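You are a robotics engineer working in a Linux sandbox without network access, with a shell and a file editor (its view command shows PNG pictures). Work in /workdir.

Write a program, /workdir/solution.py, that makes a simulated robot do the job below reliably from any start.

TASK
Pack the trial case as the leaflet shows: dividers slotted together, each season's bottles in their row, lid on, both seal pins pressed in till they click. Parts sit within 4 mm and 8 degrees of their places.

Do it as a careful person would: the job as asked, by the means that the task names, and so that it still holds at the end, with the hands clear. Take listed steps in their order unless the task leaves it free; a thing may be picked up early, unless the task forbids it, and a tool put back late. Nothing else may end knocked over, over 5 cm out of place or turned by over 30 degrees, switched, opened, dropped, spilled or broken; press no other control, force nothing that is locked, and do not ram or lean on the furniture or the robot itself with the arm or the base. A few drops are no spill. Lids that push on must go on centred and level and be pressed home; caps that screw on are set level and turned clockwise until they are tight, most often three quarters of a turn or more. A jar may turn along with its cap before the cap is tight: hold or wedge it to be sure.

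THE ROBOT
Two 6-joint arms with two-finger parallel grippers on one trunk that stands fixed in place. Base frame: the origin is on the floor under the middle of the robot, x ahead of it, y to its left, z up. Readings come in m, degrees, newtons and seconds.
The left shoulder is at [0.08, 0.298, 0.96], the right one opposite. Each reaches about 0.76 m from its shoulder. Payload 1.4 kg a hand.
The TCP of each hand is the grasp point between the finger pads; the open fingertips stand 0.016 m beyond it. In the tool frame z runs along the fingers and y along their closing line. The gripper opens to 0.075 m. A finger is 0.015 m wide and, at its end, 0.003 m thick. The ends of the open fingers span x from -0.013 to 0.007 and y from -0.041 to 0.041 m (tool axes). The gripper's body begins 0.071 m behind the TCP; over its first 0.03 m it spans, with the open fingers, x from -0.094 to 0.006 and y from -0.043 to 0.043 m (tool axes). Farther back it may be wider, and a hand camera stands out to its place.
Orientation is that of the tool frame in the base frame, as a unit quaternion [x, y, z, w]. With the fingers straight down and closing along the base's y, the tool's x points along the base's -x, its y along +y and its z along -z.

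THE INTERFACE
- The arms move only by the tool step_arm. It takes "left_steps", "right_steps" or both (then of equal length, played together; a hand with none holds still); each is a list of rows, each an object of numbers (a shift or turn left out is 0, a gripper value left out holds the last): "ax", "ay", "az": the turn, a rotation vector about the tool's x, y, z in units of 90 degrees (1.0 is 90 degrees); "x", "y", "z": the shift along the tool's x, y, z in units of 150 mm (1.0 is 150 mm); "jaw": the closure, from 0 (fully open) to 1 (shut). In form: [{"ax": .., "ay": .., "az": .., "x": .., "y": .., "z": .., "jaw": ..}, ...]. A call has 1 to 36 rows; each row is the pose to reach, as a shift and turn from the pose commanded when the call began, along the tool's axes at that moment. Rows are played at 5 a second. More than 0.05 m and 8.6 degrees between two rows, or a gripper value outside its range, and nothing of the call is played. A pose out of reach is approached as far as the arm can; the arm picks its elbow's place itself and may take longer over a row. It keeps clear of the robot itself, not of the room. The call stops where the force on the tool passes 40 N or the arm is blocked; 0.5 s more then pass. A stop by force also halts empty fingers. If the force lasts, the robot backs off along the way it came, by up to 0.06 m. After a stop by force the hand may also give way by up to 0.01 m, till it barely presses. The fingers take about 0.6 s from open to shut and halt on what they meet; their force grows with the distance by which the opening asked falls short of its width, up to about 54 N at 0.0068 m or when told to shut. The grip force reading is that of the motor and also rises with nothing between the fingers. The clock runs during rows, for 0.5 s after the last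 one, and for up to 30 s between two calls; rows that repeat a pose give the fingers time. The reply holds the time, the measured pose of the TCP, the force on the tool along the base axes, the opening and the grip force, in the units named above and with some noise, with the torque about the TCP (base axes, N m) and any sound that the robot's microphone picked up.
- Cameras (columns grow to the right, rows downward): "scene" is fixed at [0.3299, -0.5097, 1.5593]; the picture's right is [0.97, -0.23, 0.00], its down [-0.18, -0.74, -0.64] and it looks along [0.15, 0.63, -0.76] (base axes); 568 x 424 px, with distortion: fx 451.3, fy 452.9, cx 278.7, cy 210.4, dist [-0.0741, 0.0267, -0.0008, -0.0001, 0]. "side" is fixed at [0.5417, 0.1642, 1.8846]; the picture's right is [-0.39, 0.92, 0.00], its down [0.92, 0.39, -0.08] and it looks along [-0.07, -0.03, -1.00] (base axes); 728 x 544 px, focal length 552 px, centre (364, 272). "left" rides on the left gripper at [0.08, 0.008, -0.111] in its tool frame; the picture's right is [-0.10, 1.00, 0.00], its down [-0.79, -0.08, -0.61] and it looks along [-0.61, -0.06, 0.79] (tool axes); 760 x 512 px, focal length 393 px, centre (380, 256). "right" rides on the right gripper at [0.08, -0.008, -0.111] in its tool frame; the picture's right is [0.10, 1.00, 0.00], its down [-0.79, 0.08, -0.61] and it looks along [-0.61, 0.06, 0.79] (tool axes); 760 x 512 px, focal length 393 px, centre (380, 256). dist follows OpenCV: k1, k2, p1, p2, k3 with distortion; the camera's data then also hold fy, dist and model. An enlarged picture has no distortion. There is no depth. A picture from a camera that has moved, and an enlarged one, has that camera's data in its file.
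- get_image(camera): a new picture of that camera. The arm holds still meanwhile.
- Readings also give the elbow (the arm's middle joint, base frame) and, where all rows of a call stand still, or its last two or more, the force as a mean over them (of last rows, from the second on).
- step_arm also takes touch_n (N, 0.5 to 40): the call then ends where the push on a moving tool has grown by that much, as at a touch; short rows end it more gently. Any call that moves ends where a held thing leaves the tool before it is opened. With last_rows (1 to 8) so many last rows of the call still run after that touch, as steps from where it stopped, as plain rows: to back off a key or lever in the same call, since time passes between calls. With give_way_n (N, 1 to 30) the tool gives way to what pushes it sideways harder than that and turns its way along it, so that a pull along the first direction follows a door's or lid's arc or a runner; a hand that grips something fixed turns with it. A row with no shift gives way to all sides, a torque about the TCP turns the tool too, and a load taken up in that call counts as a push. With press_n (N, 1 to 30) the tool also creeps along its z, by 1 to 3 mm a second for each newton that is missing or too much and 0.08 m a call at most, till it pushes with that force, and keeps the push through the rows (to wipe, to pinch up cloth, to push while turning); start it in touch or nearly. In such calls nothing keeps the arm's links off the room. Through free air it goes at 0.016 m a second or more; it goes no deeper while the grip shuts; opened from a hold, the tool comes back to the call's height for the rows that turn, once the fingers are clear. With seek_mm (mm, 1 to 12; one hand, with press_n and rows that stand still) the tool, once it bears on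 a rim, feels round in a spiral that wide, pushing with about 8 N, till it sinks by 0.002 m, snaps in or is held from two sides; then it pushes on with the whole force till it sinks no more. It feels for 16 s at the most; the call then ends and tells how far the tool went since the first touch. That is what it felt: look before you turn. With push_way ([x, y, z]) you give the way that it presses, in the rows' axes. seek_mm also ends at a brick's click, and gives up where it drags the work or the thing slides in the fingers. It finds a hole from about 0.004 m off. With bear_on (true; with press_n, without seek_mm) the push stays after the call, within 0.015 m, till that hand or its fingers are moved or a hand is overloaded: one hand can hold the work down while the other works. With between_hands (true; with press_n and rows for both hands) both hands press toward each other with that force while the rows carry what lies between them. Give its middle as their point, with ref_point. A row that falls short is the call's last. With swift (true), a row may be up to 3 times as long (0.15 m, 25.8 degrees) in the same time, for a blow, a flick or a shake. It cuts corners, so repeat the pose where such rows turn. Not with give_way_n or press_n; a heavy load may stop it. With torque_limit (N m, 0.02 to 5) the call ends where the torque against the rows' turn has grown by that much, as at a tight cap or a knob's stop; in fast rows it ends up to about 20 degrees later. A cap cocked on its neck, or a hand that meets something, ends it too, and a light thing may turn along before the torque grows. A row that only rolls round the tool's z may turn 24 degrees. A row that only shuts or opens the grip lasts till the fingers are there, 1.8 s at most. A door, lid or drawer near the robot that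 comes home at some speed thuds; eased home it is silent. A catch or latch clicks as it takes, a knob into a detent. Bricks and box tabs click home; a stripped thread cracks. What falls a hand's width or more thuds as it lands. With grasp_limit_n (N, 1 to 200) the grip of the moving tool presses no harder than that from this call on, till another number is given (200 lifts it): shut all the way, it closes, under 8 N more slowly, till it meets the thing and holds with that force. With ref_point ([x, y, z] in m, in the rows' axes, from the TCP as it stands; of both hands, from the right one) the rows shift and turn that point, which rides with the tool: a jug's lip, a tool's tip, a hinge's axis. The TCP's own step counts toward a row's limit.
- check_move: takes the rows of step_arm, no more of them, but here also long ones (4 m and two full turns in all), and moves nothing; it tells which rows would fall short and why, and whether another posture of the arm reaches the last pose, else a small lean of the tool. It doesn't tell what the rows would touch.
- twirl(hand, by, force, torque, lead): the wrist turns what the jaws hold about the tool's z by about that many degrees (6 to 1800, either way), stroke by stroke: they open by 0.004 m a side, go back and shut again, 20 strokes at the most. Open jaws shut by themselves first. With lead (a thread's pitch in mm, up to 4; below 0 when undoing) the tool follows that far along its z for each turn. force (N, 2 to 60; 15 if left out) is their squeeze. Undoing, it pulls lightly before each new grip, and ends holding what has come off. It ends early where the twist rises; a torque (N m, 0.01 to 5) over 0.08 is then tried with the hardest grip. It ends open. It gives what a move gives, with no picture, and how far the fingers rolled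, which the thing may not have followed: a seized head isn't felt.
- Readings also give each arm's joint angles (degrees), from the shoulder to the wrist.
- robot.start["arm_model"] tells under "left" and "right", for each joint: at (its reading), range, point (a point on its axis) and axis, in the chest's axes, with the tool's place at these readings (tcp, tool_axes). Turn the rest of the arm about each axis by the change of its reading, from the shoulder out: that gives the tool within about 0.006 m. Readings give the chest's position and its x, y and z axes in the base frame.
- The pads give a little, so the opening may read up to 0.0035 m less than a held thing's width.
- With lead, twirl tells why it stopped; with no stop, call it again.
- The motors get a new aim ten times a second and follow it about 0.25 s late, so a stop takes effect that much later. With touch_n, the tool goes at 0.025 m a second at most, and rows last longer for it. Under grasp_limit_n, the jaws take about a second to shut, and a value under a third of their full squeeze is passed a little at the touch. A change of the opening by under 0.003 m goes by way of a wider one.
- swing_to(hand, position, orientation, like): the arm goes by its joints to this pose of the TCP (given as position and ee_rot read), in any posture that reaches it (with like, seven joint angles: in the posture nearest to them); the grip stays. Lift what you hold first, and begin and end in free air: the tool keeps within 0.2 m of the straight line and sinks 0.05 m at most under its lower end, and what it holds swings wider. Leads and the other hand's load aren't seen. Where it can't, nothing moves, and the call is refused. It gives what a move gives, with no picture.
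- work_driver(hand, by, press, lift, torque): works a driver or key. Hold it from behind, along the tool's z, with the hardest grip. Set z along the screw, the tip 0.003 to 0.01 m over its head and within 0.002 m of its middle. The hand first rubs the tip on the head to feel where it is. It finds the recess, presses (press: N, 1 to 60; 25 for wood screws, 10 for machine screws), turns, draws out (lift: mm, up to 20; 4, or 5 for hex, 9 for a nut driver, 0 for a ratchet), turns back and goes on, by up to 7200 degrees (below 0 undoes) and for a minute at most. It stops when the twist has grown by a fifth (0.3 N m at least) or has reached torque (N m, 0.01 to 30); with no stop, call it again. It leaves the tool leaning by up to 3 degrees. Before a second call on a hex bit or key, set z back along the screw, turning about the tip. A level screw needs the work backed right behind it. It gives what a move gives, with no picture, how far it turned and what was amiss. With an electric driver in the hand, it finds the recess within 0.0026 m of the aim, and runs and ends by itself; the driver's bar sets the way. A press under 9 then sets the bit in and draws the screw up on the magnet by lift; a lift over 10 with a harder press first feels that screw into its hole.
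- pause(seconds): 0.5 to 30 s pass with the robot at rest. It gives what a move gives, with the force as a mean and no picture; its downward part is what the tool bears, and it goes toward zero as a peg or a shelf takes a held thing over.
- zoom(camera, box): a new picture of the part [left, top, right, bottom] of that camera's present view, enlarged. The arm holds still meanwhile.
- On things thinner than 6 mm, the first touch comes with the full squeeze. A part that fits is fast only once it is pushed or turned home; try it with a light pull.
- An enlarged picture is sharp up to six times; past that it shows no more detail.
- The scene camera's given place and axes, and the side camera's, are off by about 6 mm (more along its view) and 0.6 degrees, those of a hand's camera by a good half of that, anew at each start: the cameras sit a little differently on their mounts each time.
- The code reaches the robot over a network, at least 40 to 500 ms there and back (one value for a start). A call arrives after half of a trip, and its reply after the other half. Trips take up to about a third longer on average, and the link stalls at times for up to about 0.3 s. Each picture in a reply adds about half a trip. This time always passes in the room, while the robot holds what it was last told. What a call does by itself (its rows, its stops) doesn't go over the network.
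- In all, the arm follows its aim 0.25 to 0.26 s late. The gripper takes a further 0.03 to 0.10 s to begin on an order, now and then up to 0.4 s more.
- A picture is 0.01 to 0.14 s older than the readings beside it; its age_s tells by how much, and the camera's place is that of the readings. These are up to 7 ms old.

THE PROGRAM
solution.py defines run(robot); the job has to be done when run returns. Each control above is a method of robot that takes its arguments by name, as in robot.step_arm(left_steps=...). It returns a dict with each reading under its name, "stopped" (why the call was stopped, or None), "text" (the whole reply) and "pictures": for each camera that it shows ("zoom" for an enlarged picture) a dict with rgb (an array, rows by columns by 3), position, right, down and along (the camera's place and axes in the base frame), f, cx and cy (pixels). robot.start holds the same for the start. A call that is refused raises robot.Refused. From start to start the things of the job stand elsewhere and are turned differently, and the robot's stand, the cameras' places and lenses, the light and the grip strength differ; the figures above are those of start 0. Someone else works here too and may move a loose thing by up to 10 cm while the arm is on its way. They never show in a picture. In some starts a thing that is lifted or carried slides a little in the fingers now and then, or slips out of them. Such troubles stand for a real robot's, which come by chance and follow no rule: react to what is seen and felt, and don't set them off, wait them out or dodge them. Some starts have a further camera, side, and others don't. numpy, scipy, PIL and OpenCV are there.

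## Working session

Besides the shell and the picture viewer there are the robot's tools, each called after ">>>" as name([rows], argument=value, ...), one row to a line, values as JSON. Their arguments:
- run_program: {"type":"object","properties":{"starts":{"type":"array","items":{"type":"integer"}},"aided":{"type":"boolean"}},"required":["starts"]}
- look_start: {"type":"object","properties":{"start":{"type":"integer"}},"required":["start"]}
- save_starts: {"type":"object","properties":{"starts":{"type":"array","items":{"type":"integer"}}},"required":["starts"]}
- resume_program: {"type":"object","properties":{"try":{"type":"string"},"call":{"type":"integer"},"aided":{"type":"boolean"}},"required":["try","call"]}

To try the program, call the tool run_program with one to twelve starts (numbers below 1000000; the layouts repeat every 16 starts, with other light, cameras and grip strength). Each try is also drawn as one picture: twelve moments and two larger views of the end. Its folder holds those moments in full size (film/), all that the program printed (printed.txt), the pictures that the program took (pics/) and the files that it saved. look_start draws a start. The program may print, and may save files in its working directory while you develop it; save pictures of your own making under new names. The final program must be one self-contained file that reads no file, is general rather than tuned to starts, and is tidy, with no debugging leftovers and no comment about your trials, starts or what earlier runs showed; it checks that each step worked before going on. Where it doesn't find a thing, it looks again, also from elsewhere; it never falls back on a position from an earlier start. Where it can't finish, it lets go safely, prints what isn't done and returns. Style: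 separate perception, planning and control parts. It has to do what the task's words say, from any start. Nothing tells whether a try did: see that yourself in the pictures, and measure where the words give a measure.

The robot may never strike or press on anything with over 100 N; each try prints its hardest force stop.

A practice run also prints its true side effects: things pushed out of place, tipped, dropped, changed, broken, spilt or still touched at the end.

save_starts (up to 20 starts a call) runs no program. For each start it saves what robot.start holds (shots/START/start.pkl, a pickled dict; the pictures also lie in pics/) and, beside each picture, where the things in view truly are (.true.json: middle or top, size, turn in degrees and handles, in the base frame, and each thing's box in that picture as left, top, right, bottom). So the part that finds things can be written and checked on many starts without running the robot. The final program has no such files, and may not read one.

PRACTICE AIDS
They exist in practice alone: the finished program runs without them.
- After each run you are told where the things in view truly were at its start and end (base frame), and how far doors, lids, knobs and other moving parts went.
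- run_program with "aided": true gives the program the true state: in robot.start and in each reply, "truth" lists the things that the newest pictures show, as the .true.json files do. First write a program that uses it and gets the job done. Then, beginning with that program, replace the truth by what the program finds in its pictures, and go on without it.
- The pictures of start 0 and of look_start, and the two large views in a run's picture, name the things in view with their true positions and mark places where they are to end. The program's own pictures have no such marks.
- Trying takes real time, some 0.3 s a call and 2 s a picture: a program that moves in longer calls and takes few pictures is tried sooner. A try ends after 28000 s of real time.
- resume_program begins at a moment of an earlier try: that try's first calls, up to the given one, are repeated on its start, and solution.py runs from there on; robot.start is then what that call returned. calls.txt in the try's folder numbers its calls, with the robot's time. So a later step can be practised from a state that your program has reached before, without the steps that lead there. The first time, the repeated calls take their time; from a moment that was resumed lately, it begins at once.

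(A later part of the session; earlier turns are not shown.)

```bash
cd /workdir && wc -l src/*.py dev/*.py && cat dev/build.sh
```

```text
   149 src/a_geometry.py
    93 src/b_shapes.py
   228 src/c_models.py
   183 src/d_edges.py
   185 src/e_finding.py
   153 src/f_kinematics.py
   245 src/g_planning.py
   167 src/h_control.py
   218 src/j_job.py
    42 dev/ba.py
    51 dev/base.py
     3 dev/e4.py
     7 dev/e5.py
    25 dev/e6.py
     5 dev/ed.py
    25 dev/ev.py
    29 dev/fake.py
    18 dev/fr.py
     9 dev/mkdata.py
    74 dev/rec.py
    31 dev/replay.py
     5 dev/resume.py
  1637 dev/sol.py
     5 dev/t1.py
     7 dev/t2.py
    18 dev/t3.py
    18 dev/t4.py
     6 dev/t5.py
    21 dev/t6.py
     3 dev/t7.py
    47 dev/util.py
  3707 total
#!/bin/bash
# usage: build.sh [extra dev file]
cd /workdir
python3 - "$@" <<'P'
import sys,glob
parts=[open(f).read().strip('\n') for f in sorted(glob.glob('src/*.py'))+sys.argv[1:]]
open('solution.py','w').write('\n\n\n'.join(parts)+'\n')
open('dev/sol.py','w').write('\n\n\n'.join(parts[:len(parts)-len(sys.argv[1:])])+'\n')
P
```

```bash
cd /workdir && cat src/a_geometry.py src/b_shapes.py src/c_models.py
```

```text
"""Packs the trial case: dividers, bottles by season, lid and seal pins.

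The arms' readings are too coarse for this job, so every fine move is steered by the hands' cameras:
edge models of the fingers, the case and the parts are fitted to their pictures.

Parts of the file: geometry, models, perception, planning, control, the job.
"""
import itertools
from dataclasses import dataclass, field

import cv2
import numpy as np
from scipy.spatial import Delaunay
from scipy.spatial.transform import Rotation

# ======================================================================================
# Geometry
# ======================================================================================

MM = 0.001
DEG = np.pi / 180
EX, EY, EZ = np.eye(3)
inverse = np.linalg.inv


def rot(vector):
    return Rotation.from_rotvec(np.reshape(vector, (-1, 3))).as_matrix().reshape(np.shape(vector) + (3,))


def rotvec(matrix):
    return Rotation.from_matrix(matrix).as_rotvec()


def norm(v):
    return np.linalg.norm(v, axis=-1)


def unit(v):
    return v / np.maximum(norm(v), 1e-12)[..., None]


def wrap(angle, period=2 * np.pi):
    return (angle + period / 2) % period - period / 2


def pose(position=(0, 0, 0), axes=np.eye(3)):
    frame = np.zeros(np.broadcast_shapes(np.shape(position)[:-1], axes.shape[:-2]) + (4, 4))
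    frame[..., :3, :3], frame[..., :3, 3], frame[..., 3, 3] = axes, position, 1
    return frame


def carry(frame, points):
    """The points as placed by a frame, or by each of a stack of frames."""
    origin = frame[:3, 3] if frame.ndim == 2 else frame[..., None, :3, 3]
    return np.asarray(points, float) @ np.swapaxes(frame[..., :3, :3], -1, -2) + origin


def shifted(frame, shift):
    return pose(frame[..., :3, 3] + shift, frame[..., :3, :3])


def nudged(frame, twist):
    """The frame shifted by twist[:3] and turned about its origin by twist[3:], in its parent's axes."""
    return pose(frame[..., :3, 3] + twist[..., :3], rot(twist[..., 3:]) @ frame[..., :3, :3])


def twist_to(frame, goal):
    """The twist that nudges the frame onto the goal."""
    return np.r_[goal[:3, 3] - frame[:3, 3], rotvec(goal[:3, :3] @ frame[:3, :3].T)]


def between(frame, goal, step, turn=7 * DEG):
    """Frames from one to the other (which is the last), no more than a step and a turn apart."""
    twist = twist_to(frame, goal)
    count = int(max(norm(twist[:3]) / step, norm(twist[3:]) / turn)) + 1
    return list(nudged(frame, np.arange(1, count + 1)[:, None] / count * twist))


def lean_of(frame):
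    return np.arccos(np.clip(frame[..., 2, 2], -1, 1))


def spread(shift, turn):
    """Standard deviations of a twist as a matrix, from millimetres and degrees (one or three of each)."""
    return np.diag(np.r_[np.broadcast_to(shift, 3) * MM, np.broadcast_to(turn, 3) * DEG])


def twist_map(origin, frame):
    """The matrix that gives a twist about a point as a twist about the frame, in the frame's axes."""
    back = frame[:3, :3].T
    return np.block([[back, back @ np.cross(frame[:3, 3] - origin, np.eye(3))], [np.zeros((3, 3)), back]])


def corners(low, high):
    return np.array(list(itertools.product(*zip(low, high))), float)


def circle(count):
    angle = np.arange(count) * 2 * np.pi / count
    return np.c_[np.cos(angle), np.sin(angle), np.zeros(count)]


def spins(degrees):
    """Frames turned about the z axis."""
    return pose(axes=rot(np.multiply.outer(np.asarray(degrees) * DEG, EZ)))


def grid(low, high, step, z):
    x, y = np.meshgrid(np.arange(low[0], high[0], step), np.arange(low[1], high[1], step))
    return np.c_[x.ravel(), y.ravel(), np.full(x.size, z)]


@dataclass
class Block:
    """A box about its own frame. Its upright edges are rounded by the radius, up to a cylinder."""
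    frame: np.ndarray
    half: np.ndarray
    radius: float = 0.0

    def moved(self, frame):
        return Block(frame @ self.frame, self.half, self.radius)

    def distance(self, points):
        beyond = np.abs(carry(inverse(self.frame), points)) - self.half

        def outside(a, b):
            return np.hypot(np.maximum(a, 0), np.maximum(b, 0)) + np.minimum(np.maximum(a, b), 0)

        return outside(outside(beyond[..., 0] + self.radius, beyond[..., 1] + self.radius) - self.radius, beyond[..., 2])

    def screens(self, eye, points, margin=0.0):
        """Which of the points it hides from the eye."""
        back = inverse(self.frame)
        points = carry(back, points)
        sight = carry(back, eye) - points
        faces = np.array([-1, 1])[:, None, None] * (self.half + margin)
        reach = (faces - points) / np.where(np.abs(sight) < 1e-9, 1e-9, sight)
        enter, leave = reach.min(0).max(-1), reach.max(0).min(-1)
        return (enter < leave) & (leave > 0) & (enter < 1)


def box(corner_a, corner_b):
    """A block between two corners given in millimetres."""
    return Block(pose(np.add(corner_a, corner_b) / 2 * MM), np.abs(np.subtract(corner_a, corner_b)) / 2 * MM)


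def cylinder(radius, low, high):
    """An upright round block, from millimetres."""
    return Block(pose((low + high) / 2 * MM * EZ), np.array([radius, radius, (high - low) / 2]) * MM, radius * MM)
# ======================================================================================
# Models: outlines
# ======================================================================================


class Shape:
    """Points along a body's edges, each with the normals of its two faces. It is built in millimetres."""

    def __init__(self, step=4):
        self.step = step
        self.rows = np.zeros((0, 13))
        self.solids = []

    def add(self, points, tangents, face_a, face_b, radius=0):
        columns = np.broadcast_arrays(points * MM, tangents, face_a, face_b)
        self.rows = np.vstack([self.rows, np.c_[np.hstack(columns), np.full(len(points), radius * MM)]])

    def line(self, start, end, face_a, face_b, radius=0):
        span = np.subtract(end, start)
        length = norm(span) - 2 * radius
        count = max(1, round(length / self.step))
        along = radius + (np.arange(count) + 0.5) / count * length
        self.add(start + along[:, None] * unit(span), unit(span), face_a, face_b, radius)

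    def box(self, corner_a, corner_b, radius=0):
        ends = np.sort([corner_a, corner_b], axis=0)
        for (i, j, k), a, b in itertools.product(((0, 1, 2), (1, 2, 0), (2, 0, 1)), (0, 1), (0, 1)):
            tips = np.zeros((2, 3))
            tips[:, i], tips[:, j], tips[:, k] = ends[:, i], ends[a, j], ends[b, k]
            self.line(*tips, (2 * a - 1) * np.eye(3)[j], (2 * b - 1) * np.eye(3)[k], radius)
        self.fill(*ends, inset=0.6 * radius + 0.1)

    def fill(self, corner_a, corner_b, inset=0.1):
        """Adds a box that hides edges."""
        low, high = np.sort([corner_a, corner_b], axis=0)
        self.solids.append(box(low + inset, high - inset))

    def hole(self, middle, radius):
        out = circle(14)
        self.add(middle + radius * out, np.cross(EZ, out), EZ, EZ)

    def outline(self, eye):
        """The edge points that show from the eye, and their tangents. A rounded edge shows only as a contour."""
        points, tangents, face_a, face_b, radius = np.split(self.rows, [3, 6, 9, 12], axis=1)
        sight = eye - points
        sees_a, sees_b = np.sum(face_a * sight, 1) > 0, np.sum(face_b * sight, 1) > 0
        keep = np.where(radius[:, 0] > 0, sees_a != sees_b, sees_a | sees_b)
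        across = unit(np.cross(tangents, sight))
        sign = np.where(np.sum(across * (face_a + face_b), 1, keepdims=True) < 0, -1, 1)
        points = points + radius * (sign * across - face_a - face_b)
        for solid in self.solids:
            keep &= ~solid.screens(eye, points)
        return points[keep], (sign * tangents)[keep]


class Round:
    """A body turned about its z axis; the profile lists (radius, height) in millimetres from the foot up."""

    def __init__(self, profile, step=2.5):
        self.profile = np.array(profile) * MM
        self.step = step * MM

    def outline(self, eye):
        """The contour as seen from the eye, with tangents."""
        ends = np.vstack([self.profile[0] * [0, 1], self.profile, self.profile[-1] * [0, 1]])
        faces = unit(np.diff(ends, axis=0)[:, ::-1] * [1, -1])
        toward, away = unit(eye * [1, 1, 0]), max(norm(eye[:2]), 1e-6)
        points, outward, tangents = [], [], []
        for i, (radius, height) in enumerate(self.profile):
            out = circle(max(8, int(2 * np.pi * radius / self.step)))
            ring = radius * out + height * EZ
            below, above = (face[0] * out + face[1] * EZ for face in faces[i:i + 2])
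            keep = np.sum(below * (eye - ring), 1) * np.sum(above * (eye - ring), 1) < 0
            points.append(ring[keep])
            outward.append((below + above)[keep])
            tangents.append(np.cross(EZ, out)[keep])
        for low, high, face in zip(self.profile, self.profile[1:], faces[1:]):
            cosine = (low[0] - face[1] * (eye[2] - low[1]) / max(face[0], 1e-6)) / away
            count = int(norm(high - low) / self.step + 0.4)
            for sign in (-1, 1) if abs(cosine) < 1 and count else ():
                plane = np.array([cosine * toward + sign * np.sqrt(1 - cosine ** 2) * np.cross(EZ, toward), EZ])
                points.append((low + (np.arange(count)[:, None] + 0.5) / count * (high - low)) @ plane)
                outward.append(np.tile(face @ plane, (count, 1)))
                tangents.append(np.tile(unit(high - low) @ plane, (count, 1)))
        points, outward, tangents = np.vstack(points), np.vstack(outward), np.vstack(tangents)
        sight = eye - points
        tangents = tangents * np.where(np.sum(np.cross(tangents, sight) * outward, 1, keepdims=True) < 0, -1, 1)
        heights = np.linspace(self.profile[0, 1], self.profile[-1, 1], 50)
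        share = (heights - points[:, 2:]) / np.where(np.abs(sight[:, 2:]) < 1e-6, 1e-6, sight[:, 2:])
        distance = norm(points[:, None, :2] + share[..., None] * sight[:, None, :2])
        radii = np.interp(heights, self.profile[:, 1], self.profile[:, 0])
        free = ~np.any((share > 0) & (distance < radii - 0.2 * MM), axis=1)
        return points[free], tangents[free]
# ======================================================================================
# Models: the hand
# ======================================================================================

FULL_OPENING = 75 * MM
FINGERS_DOWN = np.diag([-1.0, 1.0, -1.0])
CAMERA = np.array([80, 0, -111]) * MM
GAZE = np.array([-np.sin(23 * DEG), 0, np.cos(23 * DEG)])  # the camera's clearest line of sight past the fingers


def hand_axes(yaw=0.0, tilt=0.0):
    """Tool axes with the fingers down, then swung ahead by tilt and headed along yaw (degrees)."""
    return rot(yaw * DEG * EZ) @ rot(-tilt * DEG * EY) @ FINGERS_DOWN


def mirrored(points, side):
    """Points of the left gripper as they are on this side: the right gripper is its mirror image."""
    return np.array(points, float) * [1, 1 if side == "left" else -1, 1]


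def finger_shape(side, opening):
    """The gripper's contour as its own camera sees it, in the tool frame."""
    w = opening / 2 / MM
    lines = [((6.6, -w - 24.9, -57), (6.6, -w - 24.9, -62)), ((6.6, w + 24.9, -57), (6.6, w + 24.9, -68))]
    for s in (-1, 1):
        lines += [((6, s * (w + 3.43), 12), (6, s * (w + 6.79), -7)),
                  ((6, s * (w + 8.35), -14), (6.6, s * (w + 19.43), -42)),
                  ((6, s * (w + 0.8), 14.3), (6, s * (w + 2), 14.3))]
        if s < 0 or w > 12:
            lines.append(((-12.65, s * (w - 0.08), 6), (-45, s * (w + 1.98), -30)))
    if w > 30:
        lines += [((6.6, w - 29, -65), (6.6, w - 12, -65)), ((-0.7, -19, -71.6), (-0.7, 0, -71.6)),
                  ((2, -w - 24.9, -63.4), (-28, -w - 24.9, -63.4)), ((2, w + 24.9, -70.7), (-26, w + 24.9, -70.7))]
    if w < 4:
        lines.append(((-0.7, 30, -71.6), (-0.7, 38, -71.6)))
    shape = Shape(1.8)
    for line in lines:
        shape.line(*mirrored(line, side), EX, EX)
    return shape


def gripper_bodies(side, opening):
    """Corners of convex pieces that cover the gripper in its camera's picture, in the tool frame."""
    w = opening / 2 / MM
    tip = [(6, 0, 15), (6, 3, 15), (-6, 0, 15), (-6, 3, 15)]
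    knee = [(6, 0, -12), (6, 8, -12), (-29, 0, -12), (-29, 8, -12)]
    root = [(x, y, z) for x in (6.6, -68) for y in (0, 25) for z in (-54, -71)]
    bodies = [(np.array(piece) + [0, w, 0]) * [1, s, 1] for s in (-1, 1) for piece in (tip + knee, knee + root)]
    bodies += [corners((-10, w - 35, -72), (6.6, w + 25, -65)), corners((-94, -42, -101), (0, 42, -71))]
    return [mirrored(body, side) * MM for body in bodies]


def hand_balls(side, opening):
    """Middles and radii of balls that cover the fingers, the gripper and its camera, in the tool frame."""
    w = opening / 2 / MM
    sections = [(15, -6, 3), (9, -11, 4), (3, -15, 5), (-4, -22, 6.5), (-12, -29, 8), (-21, -37, 11),
                (-30, -45, 15), (-42, -56, 20), (-54, -76, 25), (-64, -94, 25)]
    balls = [(x, s * (w + y), z, 0) for z, back, thickness in sections for s in (-1, 1)
             for x, y in ((6, 0), (6, thickness), (back / 2, thickness), (back, thickness), (back, 0))]
    balls += [(x, y, -86, 17) for x in (-8, -44, -80) for y in (-30, 0, 30)]
    balls += [(-44, 0, z, 32) for z in (-115, -145, -175)]
    balls += [(x, 8, -127, 8) for x in range(0, 71, 14)] + [(87, 8, -124, 22)]
    return mirrored(np.array(balls)[:, :3], side) * MM, np.array(balls)[:, 3] * MM


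# ======================================================================================
# Models: the case and its parts. Origins lie in the middle of the underside, long sides along y.
# ======================================================================================

BENCH = 0.74
BENCH_AREA = (0.18, -0.65), (0.86, 0.80)
CHEST = box((-75, -443, 800), (166, 443, 865))
PITCH = 46
SEASONS = "green", "yellow", "red", "blue"


@dataclass(eq=False)
class Kind:
    """A sort of thing: its outline, its bulk, and how it is handled."""
    name: str
    shape: object
    blocks: list
    width: float = 0.0  # between the pads
    slack: float = 0.0  # how much wider the fingers open around it
    grips: np.ndarray = None  # tool frames in its own frame
    rise: float = 0.0  # height over its place in the case at which it is free to move sideways
    mouth: float = 0.0  # height over that place at which the case begins to guide it
    symmetries: np.ndarray = field(default_factory=lambda: spins([0, 180]))
    swivels: tuple = (0,)  # degrees by which the closing fingers may turn it on the bench
    probes: np.ndarray = None  # points that show its colour
    weight: float = 0.0


@dataclass(eq=False)
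class Part:
    kind: Kind
    frame: np.ndarray
    colour: str = None
    packed: bool = False
    clicked: bool = False

    @property
    def blocks(self):
        return [block.moved(self.frame) for block in self.kind.blocks]


def grips(points, tilts, depths=(7,)):
    """Tool frames that close along x and bring the pads, at a depth beyond the TCP, to one of the points."""
    return np.array([pose(np.array(point) * MM, hand_axes(90, tilt)) @ pose(np.array([2, 0, -depth]) * MM)
                     for point in points for tilt in tilts for depth in depths])


def rings(*circles):
    return np.vstack([radius * circle(6) + height * EZ for radius, height in circles]) * MM


def case_kind():
    shape, blocks = Shape(), []
    for s in (-1, 1):
        for out, along, inner, outer, half in ((s * EX, EY, 67.5, 71.5, 89), (s * EY, EX, 90.5, 94.6, 66)):
            for edge, face, radius in ((inner, -out, 0.65), (outer, out, 1.9)):
                shape.line(edge * out - half * along + 65.5 * EZ, edge * out + half * along + 65.5 * EZ, EZ, face, radius)
            shape.fill(inner * out - (half + 5) * along, outer * out + (half + 5) * along + 65.1 * EZ, 0.8)
            blocks.append(box(inner * out - (half + 8) * along, (outer + 3) * out + (half + 8) * along + 65.5 * EZ))
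        ear = (-15.9, s * 94.6, 46.1), (15.9, s * 134.85, 53.5)
        blocks.append(box(*ear))
        for piece in (ear, ((s * 71.5, -99.1, 49.4), (s * 75.85, 99.1, 54)), ((-71.5, s * 94.6, 49.4), (71.5, s * 99.1, 54))):
            shape.box(*piece)
        shape.hole((0, s * 122.05, 53.5), 3.37)
        for t in (-1, 1):
            shape.line((s * 71.5, t * 94.6, 13), (s * 71.5, t * 94.6, 47), s * EX, t * EY, 5)
            for gap, face in ((1.9 * t, -t), (5.05 * t, t)):
                for x in (-PITCH / 2, PITCH / 2):
                    shape.line((x + gap, s * 86.5, 13), (x + gap, s * 86.5, 55), -s * EY, face * EX)
                for y in (-PITCH, 0, PITCH):
                    shape.line((s * 63.5, y + gap, 13), (s * 63.5, y + gap, 55), -s * EX, face * EY)
    shape.line((-71.5, -60, 9.7), (-71.5, 60, 9.7), -EX, -EX)
    return Kind("case", shape, blocks + [box((-85, -108, 0), (85, 108, 10))])


def divider_kind(name, half, slots, slot_span, grip_places):
    shape = Shape(3)
    teeth = np.reshape([-half] + [slot + s * 1.9 for slot in slots for s in (-1, 1)] + [half], (-1, 2))
    toothed, plain = (56, 0) if slot_span[1] == 56 else (0, 56)
    for s in (-1, 1):
        x = 1.5 * s
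        shape.line((x, 3 - half, plain), (x, half - 3, plain), s * EX, np.sign(plain - 28) * EZ)
        for a, b in teeth:
            shape.line((x, a + 3, toothed), (x, b - 3, toothed), s * EX, np.sign(toothed - 28) * EZ)
            for y, face in ((a, -EY), (b, EY)):
                low, high = (0, 56) if abs(y) == half else slot_span
                shape.line((x, y, low + 4), (x, y, high - 4), s * EX, face)
    for a, b in teeth:
        shape.fill((-1.5, a, 0), (1.5, b, 56))
    return Kind(name, shape, [box((-1.5, -half, 0), (1.5, half, 56))], 3 * MM, 14 * MM,
                grips([(0, y, 46) for y in grip_places], range(-10, 61, 5)), 70 * MM, 61 * MM)


def rack_kind():
    """The rack, outlined with the dividers that it holds."""
    shape = Shape(6)
    for x, kind in RACK_SLOTS:
        half = kind.blocks[0].half[1] / MM
        shape.box((x - 1.5, -half, 6), (x + 1.5, half, 62))
    shape.fill((-88, -45, 0), (88, 45, 22))
    return Kind("rack", shape, [box((-92, -45, 0), (92, 45, 22))])


def holder_kind():
    """The wooden block with two holes for the pins."""
    shape = Shape(3)
    body = (-18, -50, 0), (18, 50, 18)
    shape.box(*body)
    for y in (-28, 28):
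        shape.hole((0, y, 18), 3.4)
    return Kind("pin holder", shape, [box(*body)])


def lid_kind():
    shape = Shape()
    pieces = [((-75.4, -98.75, 0), (75.4, 98.75, 55.5), 1), ((-9.1, -40.1, 55.5), (9.1, 40.1, 75.7), 3.6)]
    for s in (-1, 1):
        pieces.append(((-16, s * 98.75, 0), (16, s * 135.2, 3.6), 0))
        shape.hole((0, s * 122.2, 3.6), 4.6)
    for piece in pieces:
        shape.box(*piece)
    return Kind("lid", shape, [box(*piece[:2]) for piece in pieces], 18 * MM, 57 * MM,
                grips([(0, y, 70) for y in (0, -12, -24)], range(0, 71, 5)), 58 * MM, 12 * MM,
                swivels=(0, -15, 15, -30, 30, -45, 45), weight=1.9)


def leaflet_kind():
    """The leaflet's board, which leans back from its lower edge."""
    shape = Shape(8)
    outline = [(0, -205, 5), (0, 205, 5), (145, 205, 278), (145, -205, 278)]
    for start, end in zip(outline, outline[1:] + outline[:1]):
        shape.line(start, end, EZ, -EX)
    board = Block(pose(np.array([72, 0, 141]) * MM, rot(28 * DEG * EY)), np.array([10, 215, 165]) * MM)
    return Kind("leaflet", shape, [board])


CASE = case_kind()
LONG = divider_kind("long divider", 90, (-PITCH, 0, PITCH), (28, 56), (-25, 21))
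SHORT = divider_kind("short divider", 67, (-PITCH / 2, PITCH / 2), (0, 28), (-5, 0, 4))
RACK_SLOTS = (-72, SHORT), (-36, SHORT), (0, SHORT), (36, LONG), (72, LONG)
RACK = rack_kind()
HOLDER = holder_kind()
LID = lid_kind()
LEAFLET = leaflet_kind()
BOTTLE = Kind("bottle", Round([(15.5, 0), (18, 1.3), (20, 4.2), (20, 66.3), (17.7, 70.2), (10.2, 78.7), (10.2, 81.8),
                               (13, 82), (13, 96.5), (11.5, 98)]),
              [cylinder(20, 0, 73), cylinder(13, 73, 98)], 26 * MM, 13 * MM, grips([(0, 0, 91)], range(-60, 71, 5)),
              105 * MM, 56 * MM, spins(range(0, 360, 15)), probes=rings((9, 97), (10, 85), (16, 68)), weight=1.2)
PIN = Kind("pin", Round([(1.3, 0), (2.8, 3), (2.8, 11.5), (6.9, 11.51), (8.4, 13.5), (8.4, 30), (7, 32)], step=1.2),
           [cylinder(8.4, 11.5, 32), cylinder(2.8, 0, 11.5)], 17 * MM, 6 * MM, grips([(0, 0, 24)], range(-50, 61, 5), (7, 11)),
           25 * MM, 8 * MM, spins(range(0, 360, 15)), probes=rings((4.5, 28), (4.5, 17)))

STANDS = {PIN: (HOLDER, [(0, -28, 6.5), (0, 28, 6.5)]),
          **{kind: (RACK, [(x, 0, 6) for x, _ in RACK_SLOTS]) for kind in (LONG, SHORT)}}
FLOOR = 4.2
LID_PLACE = pose(53.8 * MM * EZ)
PACKING_ORDER = (
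    [(LONG, None, pose(np.array([x, 0, FLOOR]) * MM)) for x in (PITCH / 2, -PITCH / 2)]
    + [(SHORT, None, pose(np.array([0, y, FLOOR]) * MM) @ spins(90)) for y in (-PITCH, 0, PITCH)]
    + [(BOTTLE, colour, pose(np.array([x, (1.5 - row) * PITCH, FLOOR]) * MM))
       for row, colour in enumerate(SEASONS) for x in (PITCH, 0, -PITCH)]
    + [(LID, None, LID_PLACE)]
    + [(PIN, "orange", pose(np.array([0, y, 45.9]) * MM)) for y in (122.05, -122.05)])
```

```bash
cd /workdir && cat src/d_edges.py src/e_finding.py
```

```text
# ======================================================================================
# Perception: fitting outlines to pictures
# ======================================================================================


class View:
    """A picture with its camera's pose and that pose's covariance. `hidden` marks the pixels that show the robot."""

    def __init__(self, picture):
        self.rgb = np.ascontiguousarray(picture["rgb"])
        self.f = float(picture["f"])
        self.centre = np.array([picture["cx"], picture["cy"]], float) - 0.5
        if picture.get("dist") is not None:
            lens = np.array([[self.f, 0, self.centre[0]], [0, picture["fy"], self.centre[1]], [0, 0, 1]])
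            ideal = lens.copy()
            ideal[1, 1] = self.f
            self.rgb = cv2.undistort(self.rgb, lens, np.array(picture["dist"], float), None, ideal)
        axes = np.column_stack([picture[k] for k in ("right", "down", "along")])
        self.pose = pose(picture["position"], rot(rotvec(axes)))
        self.covariance = spread(2, 0.15) ** 2
        self.size = np.array(self.rgb.shape[1::-1])
        self.smooth = cv2.GaussianBlur(self.rgb.astype(np.float32), (0, 0), 0.7)
        self.hidden = np.zeros(self.rgb.shape[:2], np.uint8)

    @property
    def eye(self):
        return self.pose[:3, 3]

    def pixels(self, points):
        """Pixels of points given in the camera's frame."""
        return self.f * points[..., :2] / np.maximum(points[..., 2:], 1e-4) + self.centre

    def project(self, points):
        return self.pixels(carry(inverse(self.pose), points))

    def hide(self, points):
        if carry(inverse(self.pose), points)[:, 2].min() > 0.01:
            draw_hull(self.hidden, self.project(points), round(self.f / 200))

    def shows(self, pixels, border=3):
        inside = np.all((pixels > border) & (pixels < self.size - 1 - border), axis=-1)
        return inside & (lookup(self.hidden, pixels) == 0)


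def lookup(image, pixels):
    column = np.clip(np.rint(pixels[..., 0]), 0, image.shape[1] - 1).astype(int)
    row = np.clip(np.rint(pixels[..., 1]), 0, image.shape[0] - 1).astype(int)
    return image[row, column]


def sample(image, pixels):
    pixels = pixels.astype(np.float32)
    return cv2.remap(image, pixels[..., 0], pixels[..., 1], cv2.INTER_LINEAR, borderMode=cv2.BORDER_REPLICATE)


def draw_hull(mask, pixels, margin=2, value=1):
    hull = cv2.convexHull(np.clip(np.rint(pixels), -20000, 20000).astype(np.int32))
    cv2.fillConvexPoly(mask, hull, value)
    cv2.polylines(mask, [hull], True, value, 2 * margin)


def thinned(outline, count):
    return [column[::len(column) // count + 1] for column in outline]


def edge_candidates(view, pixels, normals, reach, keep=4):
    """For each pixel, the offsets along its normal of the strongest colour steps, and their weights."""
    steps = np.arange(-reach - 2, reach + 3)
    across = pixels[:, None] + steps[None, :, None] * normals[:, None]
    along = (normals[:, ::-1] * [1, -1])[:, None]
    profile = sum(sample(view.smooth, across + k * along) for k in (-1.5, 0, 1.5)) / 3
    slope = norm(profile[:, 2:] - profile[:, :-2]) / np.sqrt(3)
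    before, here, after = slope[:, :-2], slope[:, 1:-1], slope[:, 2:]
    offset = steps[2:-2] + np.clip(0.5 * (before - after) / np.minimum(before - 2 * here + after, -1e-6), -1, 1)
    contrast = np.maximum(here - 3, 0) / (profile[:, 2:-2].mean(-1) + 25) * ((here > before) & (here >= after))
    order = np.argsort(-contrast, axis=1)[:, :keep]
    offset, contrast = np.take_along_axis(offset, order, 1), np.take_along_axis(contrast, order, 1)
    return offset, contrast / (contrast + 0.08) * np.sqrt(contrast / (contrast[:, :1] + 1e-6))


class EdgeMap:
    """For every pixel and each of eight directions, how far off the nearest edge of that direction runs."""

    BINS = 8

    def __init__(self, view):
        self.view = view
        tone = np.log(cv2.GaussianBlur(view.smooth, (0, 0), 0.8) + 25)
        gx, gy = (cv2.Sobel(tone, cv2.CV_32F, *order) for order in ((1, 0), (0, 1)))
        channel = np.argmax(gx ** 2 + gy ** 2, axis=2)[..., None]
        gx, gy = (np.take_along_axis(g, channel, 2)[..., 0] for g in (gx, gy))
        edges = cv2.Canny((gx * 1000).astype(np.int16), (gy * 1000).astype(np.int16), 90, 180, L2gradient=True) > 0
        angle = np.arctan2(gy, gx)
        alike = [edges & (np.abs(wrap(angle - k * np.pi / self.BINS, np.pi)) < 0.8 * np.pi / self.BINS)
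                 for k in range(self.BINS)]
        self.distance = np.array([cv2.distanceTransform((~layer).astype(np.uint8), cv2.DIST_L2, 3) for layer in alike])

    def score(self, frames, points, tangents, tolerance):
        """For each frame (camera from shape), how much better than by chance the outline lies on edges."""
        pixels = self.view.pixels(carry(frames, points))
        way = self.view.pixels(carry(frames, points + MM * tangents)) - pixels
        layer = np.rint(np.arctan2(way[..., 0], -way[..., 1]) * self.BINS / np.pi).astype(int) % self.BINS
        spot = np.clip(np.rint(pixels), 0, self.view.size - 1).astype(int)
        nearness = np.exp(-0.5 * np.minimum(self.distance[layer, spot[..., 1], spot[..., 0]] / tolerance, 8) ** 2)
        return np.mean((nearness - 0.25) * self.view.shows(pixels), axis=1)


@dataclass
class Sight:
    """A shape in a picture, with the blocks that may stand in front of it."""
    view: View
    shape: object
    screens: list = ()

    def visible(self, frame):
        """Points, pixels and picture normals of the outline, with the shape at `frame` in the camera."""
        points, tangents = self.shape.outline(inverse(frame)[:3, 3])
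        pixels = self.view.pixels(carry(frame, points))
        way = self.view.pixels(carry(frame, points + 0.1 * MM * tangents)) - pixels
        keep = self.view.shows(pixels)
        placed = carry(self.view.pose @ frame, points)
        for block in self.screens:
            keep &= ~block.screens(self.view.eye, placed)
        return points[keep], pixels[keep], unit(way[keep, ::-1] * [1, -1])


@dataclass
class Fit:
    twist: np.ndarray
    covariance: np.ndarray
    matched: int
    shown: int

    @property
    def support(self):
        return self.matched / (self.shown + 5)

    @property
    def merit(self):
        return self.matched - 0.35 * self.shown


def fit_edges(sights, place, doubt, reaches=(10, 5, 3), guess=np.zeros(6)):
    """The twist that lays the outlines on edges.

    place(twist) gives each sight's frame (camera from shape). The twist is doubt @ u with u about standard normal.
    """
    u = guess
    for reach in reaches:
        slopes, offsets, strengths = [], [], []
        for sight, frames in zip(sights, place((u + 1e-3 * np.eye(7, 6, -1)) @ doubt.T)):
            points, pixels, normals = sight.visible(frames[0])
            if len(points):
                slopes.append(np.sum((sight.view.pixels(carry(frames[1:], points)) - pixels) * normals, -1).T / 1e-3)
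                offset, strength = edge_candidates(sight.view, pixels, normals, reach)
                offsets.append(offset)
                strengths.append(strength)
        if not slopes:
            return Fit(np.zeros(6), doubt @ doubt.T, 0, 0)
        slopes, offsets, strengths = np.vstack(slopes), np.vstack(offsets), np.vstack(strengths)
        step = np.zeros(6)
        for width in np.geomspace(reach / 2, max(reach / 6, 0.7), 8):
            weight = strengths * np.exp(-0.5 * ((offsets - (slopes @ step)[:, None]) / width) ** 2)
            weight /= (weight.sum(1, keepdims=True) + 0.25) * max(width, 1.5) ** 2
            normal = slopes.T @ (weight.sum(1, keepdims=True) * slopes) + np.eye(6)
            step = np.linalg.solve(normal, slopes.T @ np.sum(weight * offsets, 1) - u)
        u = u + step
    hits = (np.abs(offsets - (slopes @ step)[:, None]) < 1.3) & (strengths > 0.15)
    return Fit(doubt @ u, doubt @ inverse(normal) @ doubt.T, int(hits.any(1).sum()), len(slopes))


def search_edges(sights, place, doubt):
    """Like fit_edges, but from far off: tries many twists, narrows down on the good ones and refines the best."""
    random = np.random.default_rng(1)
    judges = [(EdgeMap(sight.view), *thinned(sight.shape.outline(inverse(frame)[:3, 3]), 160))
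              for sight, frame in zip(sights, place(np.zeros(6)))]
    best = np.zeros((1, 6))
    for tolerance, scatter, count, keep in ((8, 1.1, 3000, 40), (5, 0.35, 1200, 20), (3, 0.15, 800, 10), (2, 0.06, 500, 4)):
        tries = np.vstack([best, best[random.integers(len(best), size=count)] + scatter * random.normal(size=(count, 6))])
        score = sum(edges.score(frames, points, tangents, tolerance)
                    for (edges, points, tangents), frames in zip(judges, place(tries @ doubt.T)))
        best = tries[np.argsort(0.002 * np.sum(tries ** 2, 1) - score)[:keep]]
    return max((fit_edges(sights, place, doubt, guess=u) for u in best), key=lambda fit: fit.merit)
# ======================================================================================
# Perception: finding the things on the bench
# ======================================================================================

ON_BENCH = spread((8, 8, 0), (0, 0, 4))


def fit_part(part, views, doubt, screens=(), method=fit_edges, pivot=None, **options):
    """Fits a part to the views. The doubt is about the pivot frame, else about its middle. Gives its frame and the fit."""
    if pivot is None:
        pivot = pose(part.blocks[0].frame[:3, 3])

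    def placed(twist):
        return pivot @ nudged(np.eye(4), twist) @ inverse(pivot) @ part.frame

    sights = [Sight(view, part.kind.shape, screens) for view in views]
    fit = method(sights, lambda twist: [inverse(view.pose) @ placed(twist) for view in views], doubt, **options)
    return placed(fit.twist), fit


def locate(part, views, doubt, screens, pivot=None):
    """The part's frame from a search in each view, weighed by how well its camera is placed; None if none shows it."""
    if pivot is None:
        pivot = pose(part.blocks[0].frame[:3, 3])
    prior = inverse(doubt @ doubt.T)
    weights, pulls = [], []
    for view in views:
        fit = fit_part(part, [view], doubt, screens, search_edges, pivot)[1]
        if fit.support > 0.58:
            weight, carried = inverse(fit.covariance), twist_map(view.eye, pivot)
            blur = inverse(np.eye(6) + (weight - prior) @ carried @ view.covariance @ carried.T)
            weights.append(blur @ (weight - prior))
            pulls.append(blur @ weight @ fit.twist)
    if not weights:
        return None
    return pivot @ nudged(np.eye(4), np.linalg.solve(prior + sum(weights), sum(pulls))) @ inverse(pivot) @ part.frame


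def best_views(part, views, count, screens=()):
    """The views that show most of the part."""
    def worth(view):
        shown = len(Sight(view, part.kind.shape, screens).visible(inverse(view.pose) @ part.frame)[0])
        return shown * (view.f / norm(view.eye - part.frame[:3, 3])) ** 0.7

    return sorted(views, key=worth, reverse=True)[:count]


def find_by_outline(kind, views, yaws, screens=(), area=BENCH_AREA):
    """The best match for a large thing that stands on the bench clear of the screens, and the fit."""
    spots = grid(*area, 10 * MM, BENCH)
    for block in screens:
        spots = spots[block.distance(spots + 0.03 * EZ) > 0.06]
    tiles = np.unique(np.floor(spots / 0.17), axis=0, return_inverse=True)[1].ravel()
    frames = pose(spots)[:, None] @ spins(yaws)
    score = np.zeros(frames.shape[:2])
    edge_maps = {view: EdgeMap(view) for view in views}
    for tile in tiles == np.unique(tiles)[:, None]:
        samples = frames[tile].mean(0)
        for view in best_views(Part(kind, samples[0]), views, 3, screens):
            tolerance = 6 * MM * view.f / norm(samples[0, :3, 3] - view.eye)
            for i, frame in enumerate(samples):
                outline = thinned(kind.shape.outline(carry(inverse(frame), view.eye)), 60)
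                score[tile, i] += edge_maps[view].score(inverse(view.pose) @ frames[tile, i], *outline, tolerance)
    frames, score, matches = frames.reshape(-1, 4, 4), score.ravel(), []
    for _ in range(16):
        part = Part(kind, frames[np.argmax(score)])
        score[(norm(frames[:, :3, 3] - part.frame[:3, 3]) < 25 * MM) & (frames[:, :3, 0] @ part.frame[:3, 0] > 0.95)] = -np.inf
        part.frame, fit = fit_part(part, best_views(part, views, 3, screens), ON_BENCH, screens)
        matches.append((part, fit))
    part = max(matches, key=lambda match: match[1].merit)[0]
    part.frame, fit = fit_part(part, best_views(part, views, 3, screens), ON_BENCH, screens, search_edges)
    return part, fit


def fit_camera(view, part, base, doubt, screens=(), method=fit_edges):
    """Fits the twist of `base`, the frame that carries the camera, to a part whose place is known."""
    mount = inverse(base) @ view.pose
    return method([Sight(view, part.kind.shape, screens)],
                  lambda twist: [inverse(nudged(base, twist) @ mount) @ part.frame], doubt)


def fit_mount(side, mount, views):
    """The camera's true pose on the gripper, from the fingers' contours in its views."""
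    for view in views:
        view.hidden[:] = 0
    sights = [Sight(view, finger_shape(side, view.opening)) for view in views]
    fit = search_edges(sights, lambda twist: [inverse(nudged(mount, twist))] * len(sights), spread(3, 0.35))
    return nudged(mount, fit.twist), fit


TINTS = {"green": (85, 124, 0.32), "yellow": (40, 56, 0.5), "red": (-8, 17, 0.42), "blue": (204, 228, 0.4),
         "orange": (17.5, 27, 0.58)}  # least and greatest hue, least saturation
UNKNOWN = 255


class TintMap:
    """Which of the parts' colours each pixel of a view has, judged against the bench's beige."""

    def __init__(self, view):
        self.view = view
        pixels = view.project(grid(*BENCH_AREA, 10 * MM, BENCH))
        bench = np.vstack([lookup(view.smooth, pixels[view.shows(pixels)]), (150, 140, 120)])
        white = np.median(bench[bench.min(1) >= np.percentile(bench.min(1), 55)], axis=0) / [1, 0.95, 0.85]
        hue, saturation, value = cv2.split(cv2.cvtColor((view.smooth / white).astype(np.float32), cv2.COLOR_RGB2HSV))
        self.labels = np.full(hue.shape, len(TINTS), np.uint8)
        for label, (low, high, least) in enumerate(TINTS.values()):
            self.labels[((hue - low) % 360 < high - low) & (saturation > least) & (value > 0.25)] = label

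    def read(self, points, colour):
        """For each point, whether it shows in that colour, and whether it shows at all."""
        pixels = self.view.project(points)
        labels = np.where(self.view.shows(pixels), lookup(self.labels, pixels), UNKNOWN)
        return labels == list(TINTS).index(colour), labels != UNKNOWN

    def explain(self, part):
        """Leaves the part's pixels out from now on."""
        points = carry(part.frame, part.kind.shape.outline(carry(inverse(part.frame), self.view.eye))[0])
        if len(points) and carry(inverse(self.view.pose), points)[:, 2].min() > 0.02:
            draw_hull(self.labels, self.view.project(points), value=UNKNOWN)


def resting_frames(kind):
    """A round part upright and lying in sixteen directions, with its coloured end over the origin."""
    middle = kind.probes.mean(0)
    lying = pose(kind.blocks[0].radius * EZ, rot(90 * DEG * EY)) @ pose(-middle)
    return np.concatenate([[np.eye(4)], spins(np.arange(0, 360, 22.5)) @ lying])


def colour_share(tints, points, colour, screens=()):
    """For each row of points, the share of all sightings in which they have that colour."""
    hits = sightings = 0
    for tint in tints:
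        hit, shown = tint.read(points, colour)
        free = np.ones(len(points), bool)
        for block in screens:
            free &= ~block.screens(tint.view.eye, points.mean(1))
        hits, sightings = hits + hit.mean(1) * free, sightings + shown.mean(1) * free
    return hits / (sightings + 0.3)


def find_by_colour(wanted, views, known):
    """The bottles and pins that stand or lie on the bench. wanted maps (kind, colour) to how many there are."""
    tints = [TintMap(view) for view in views]
    screens = [block for part in known if part.kind.probes is None for block in part.blocks]
    for part, tint in itertools.product(known, tints):
        if part.kind.probes is not None:
            tint.explain(part)
    guesses = {}
    for kind, colour in wanted:
        frames = []
        for rests in np.split(resting_frames(kind), [1]):
            spots = grid(*BENCH_AREA, 4 * MM, BENCH)
            share = colour_share(tints, spots[:, None] + carry(rests[0], kind.probes.mean(0)), colour)
            spots = spots[np.argsort(-share)[:min(np.sum(share > 0.15), 4000 // len(rests))]]
            frames.append((pose(spots)[:, None] @ rests).reshape(-1, 4, 4))
        guesses[kind, colour] = np.concatenate(frames)
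    found = []
    for least in (0.7, 0.45):
        for (kind, colour), frames in guesses.items():
            for _ in range(6):
                share = colour_share(tints, carry(frames, kind.probes), colour, screens)
                frames = frames[np.argsort(-share)[:np.sum(share > 0.8 * least)]]
                if share.max(initial=0) < least or sum(part.colour == colour for part in found) >= wanted[kind, colour]:
                    break
                ends = carry(frames, kind.probes).mean(1)
                near = norm(ends - ends[0]) < 25 * MM
                part, support = best_rest(kind, frames[near], views, screens + [b for other in found for b in other.blocks])
                frames = frames[~near]
                if support > 0.6:
                    part.colour = colour
                    found.append(part)
                    for tint in tints:
                        tint.explain(part)
    return found


def best_rest(kind, frames, views, screens):
    """Of the likeliest ways in which the part may rest, the one whose outline fits best, and how well it shows."""
    firsts = np.sort(np.unique(frames[:, :3, 2].round(2), axis=0, return_index=True)[1])
    views = best_views(Part(kind, frames[0]), views, 4, screens)
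    fits = [fit_part(Part(kind, frame), views, spread((4, 4, 0), (0, 0, 15)), screens, reaches=(8, 5, 3, 3))
            for frame in frames[firsts[:17 if kind is PIN else 4]]]
    part = Part(kind, max(fits, key=lambda result: result[1].merit)[0])
    supports = [fit_part(part, [view], spread(3, 2), screens)[1].support for view in views]
    return part, np.mean(sorted(supports)[-2:])
```

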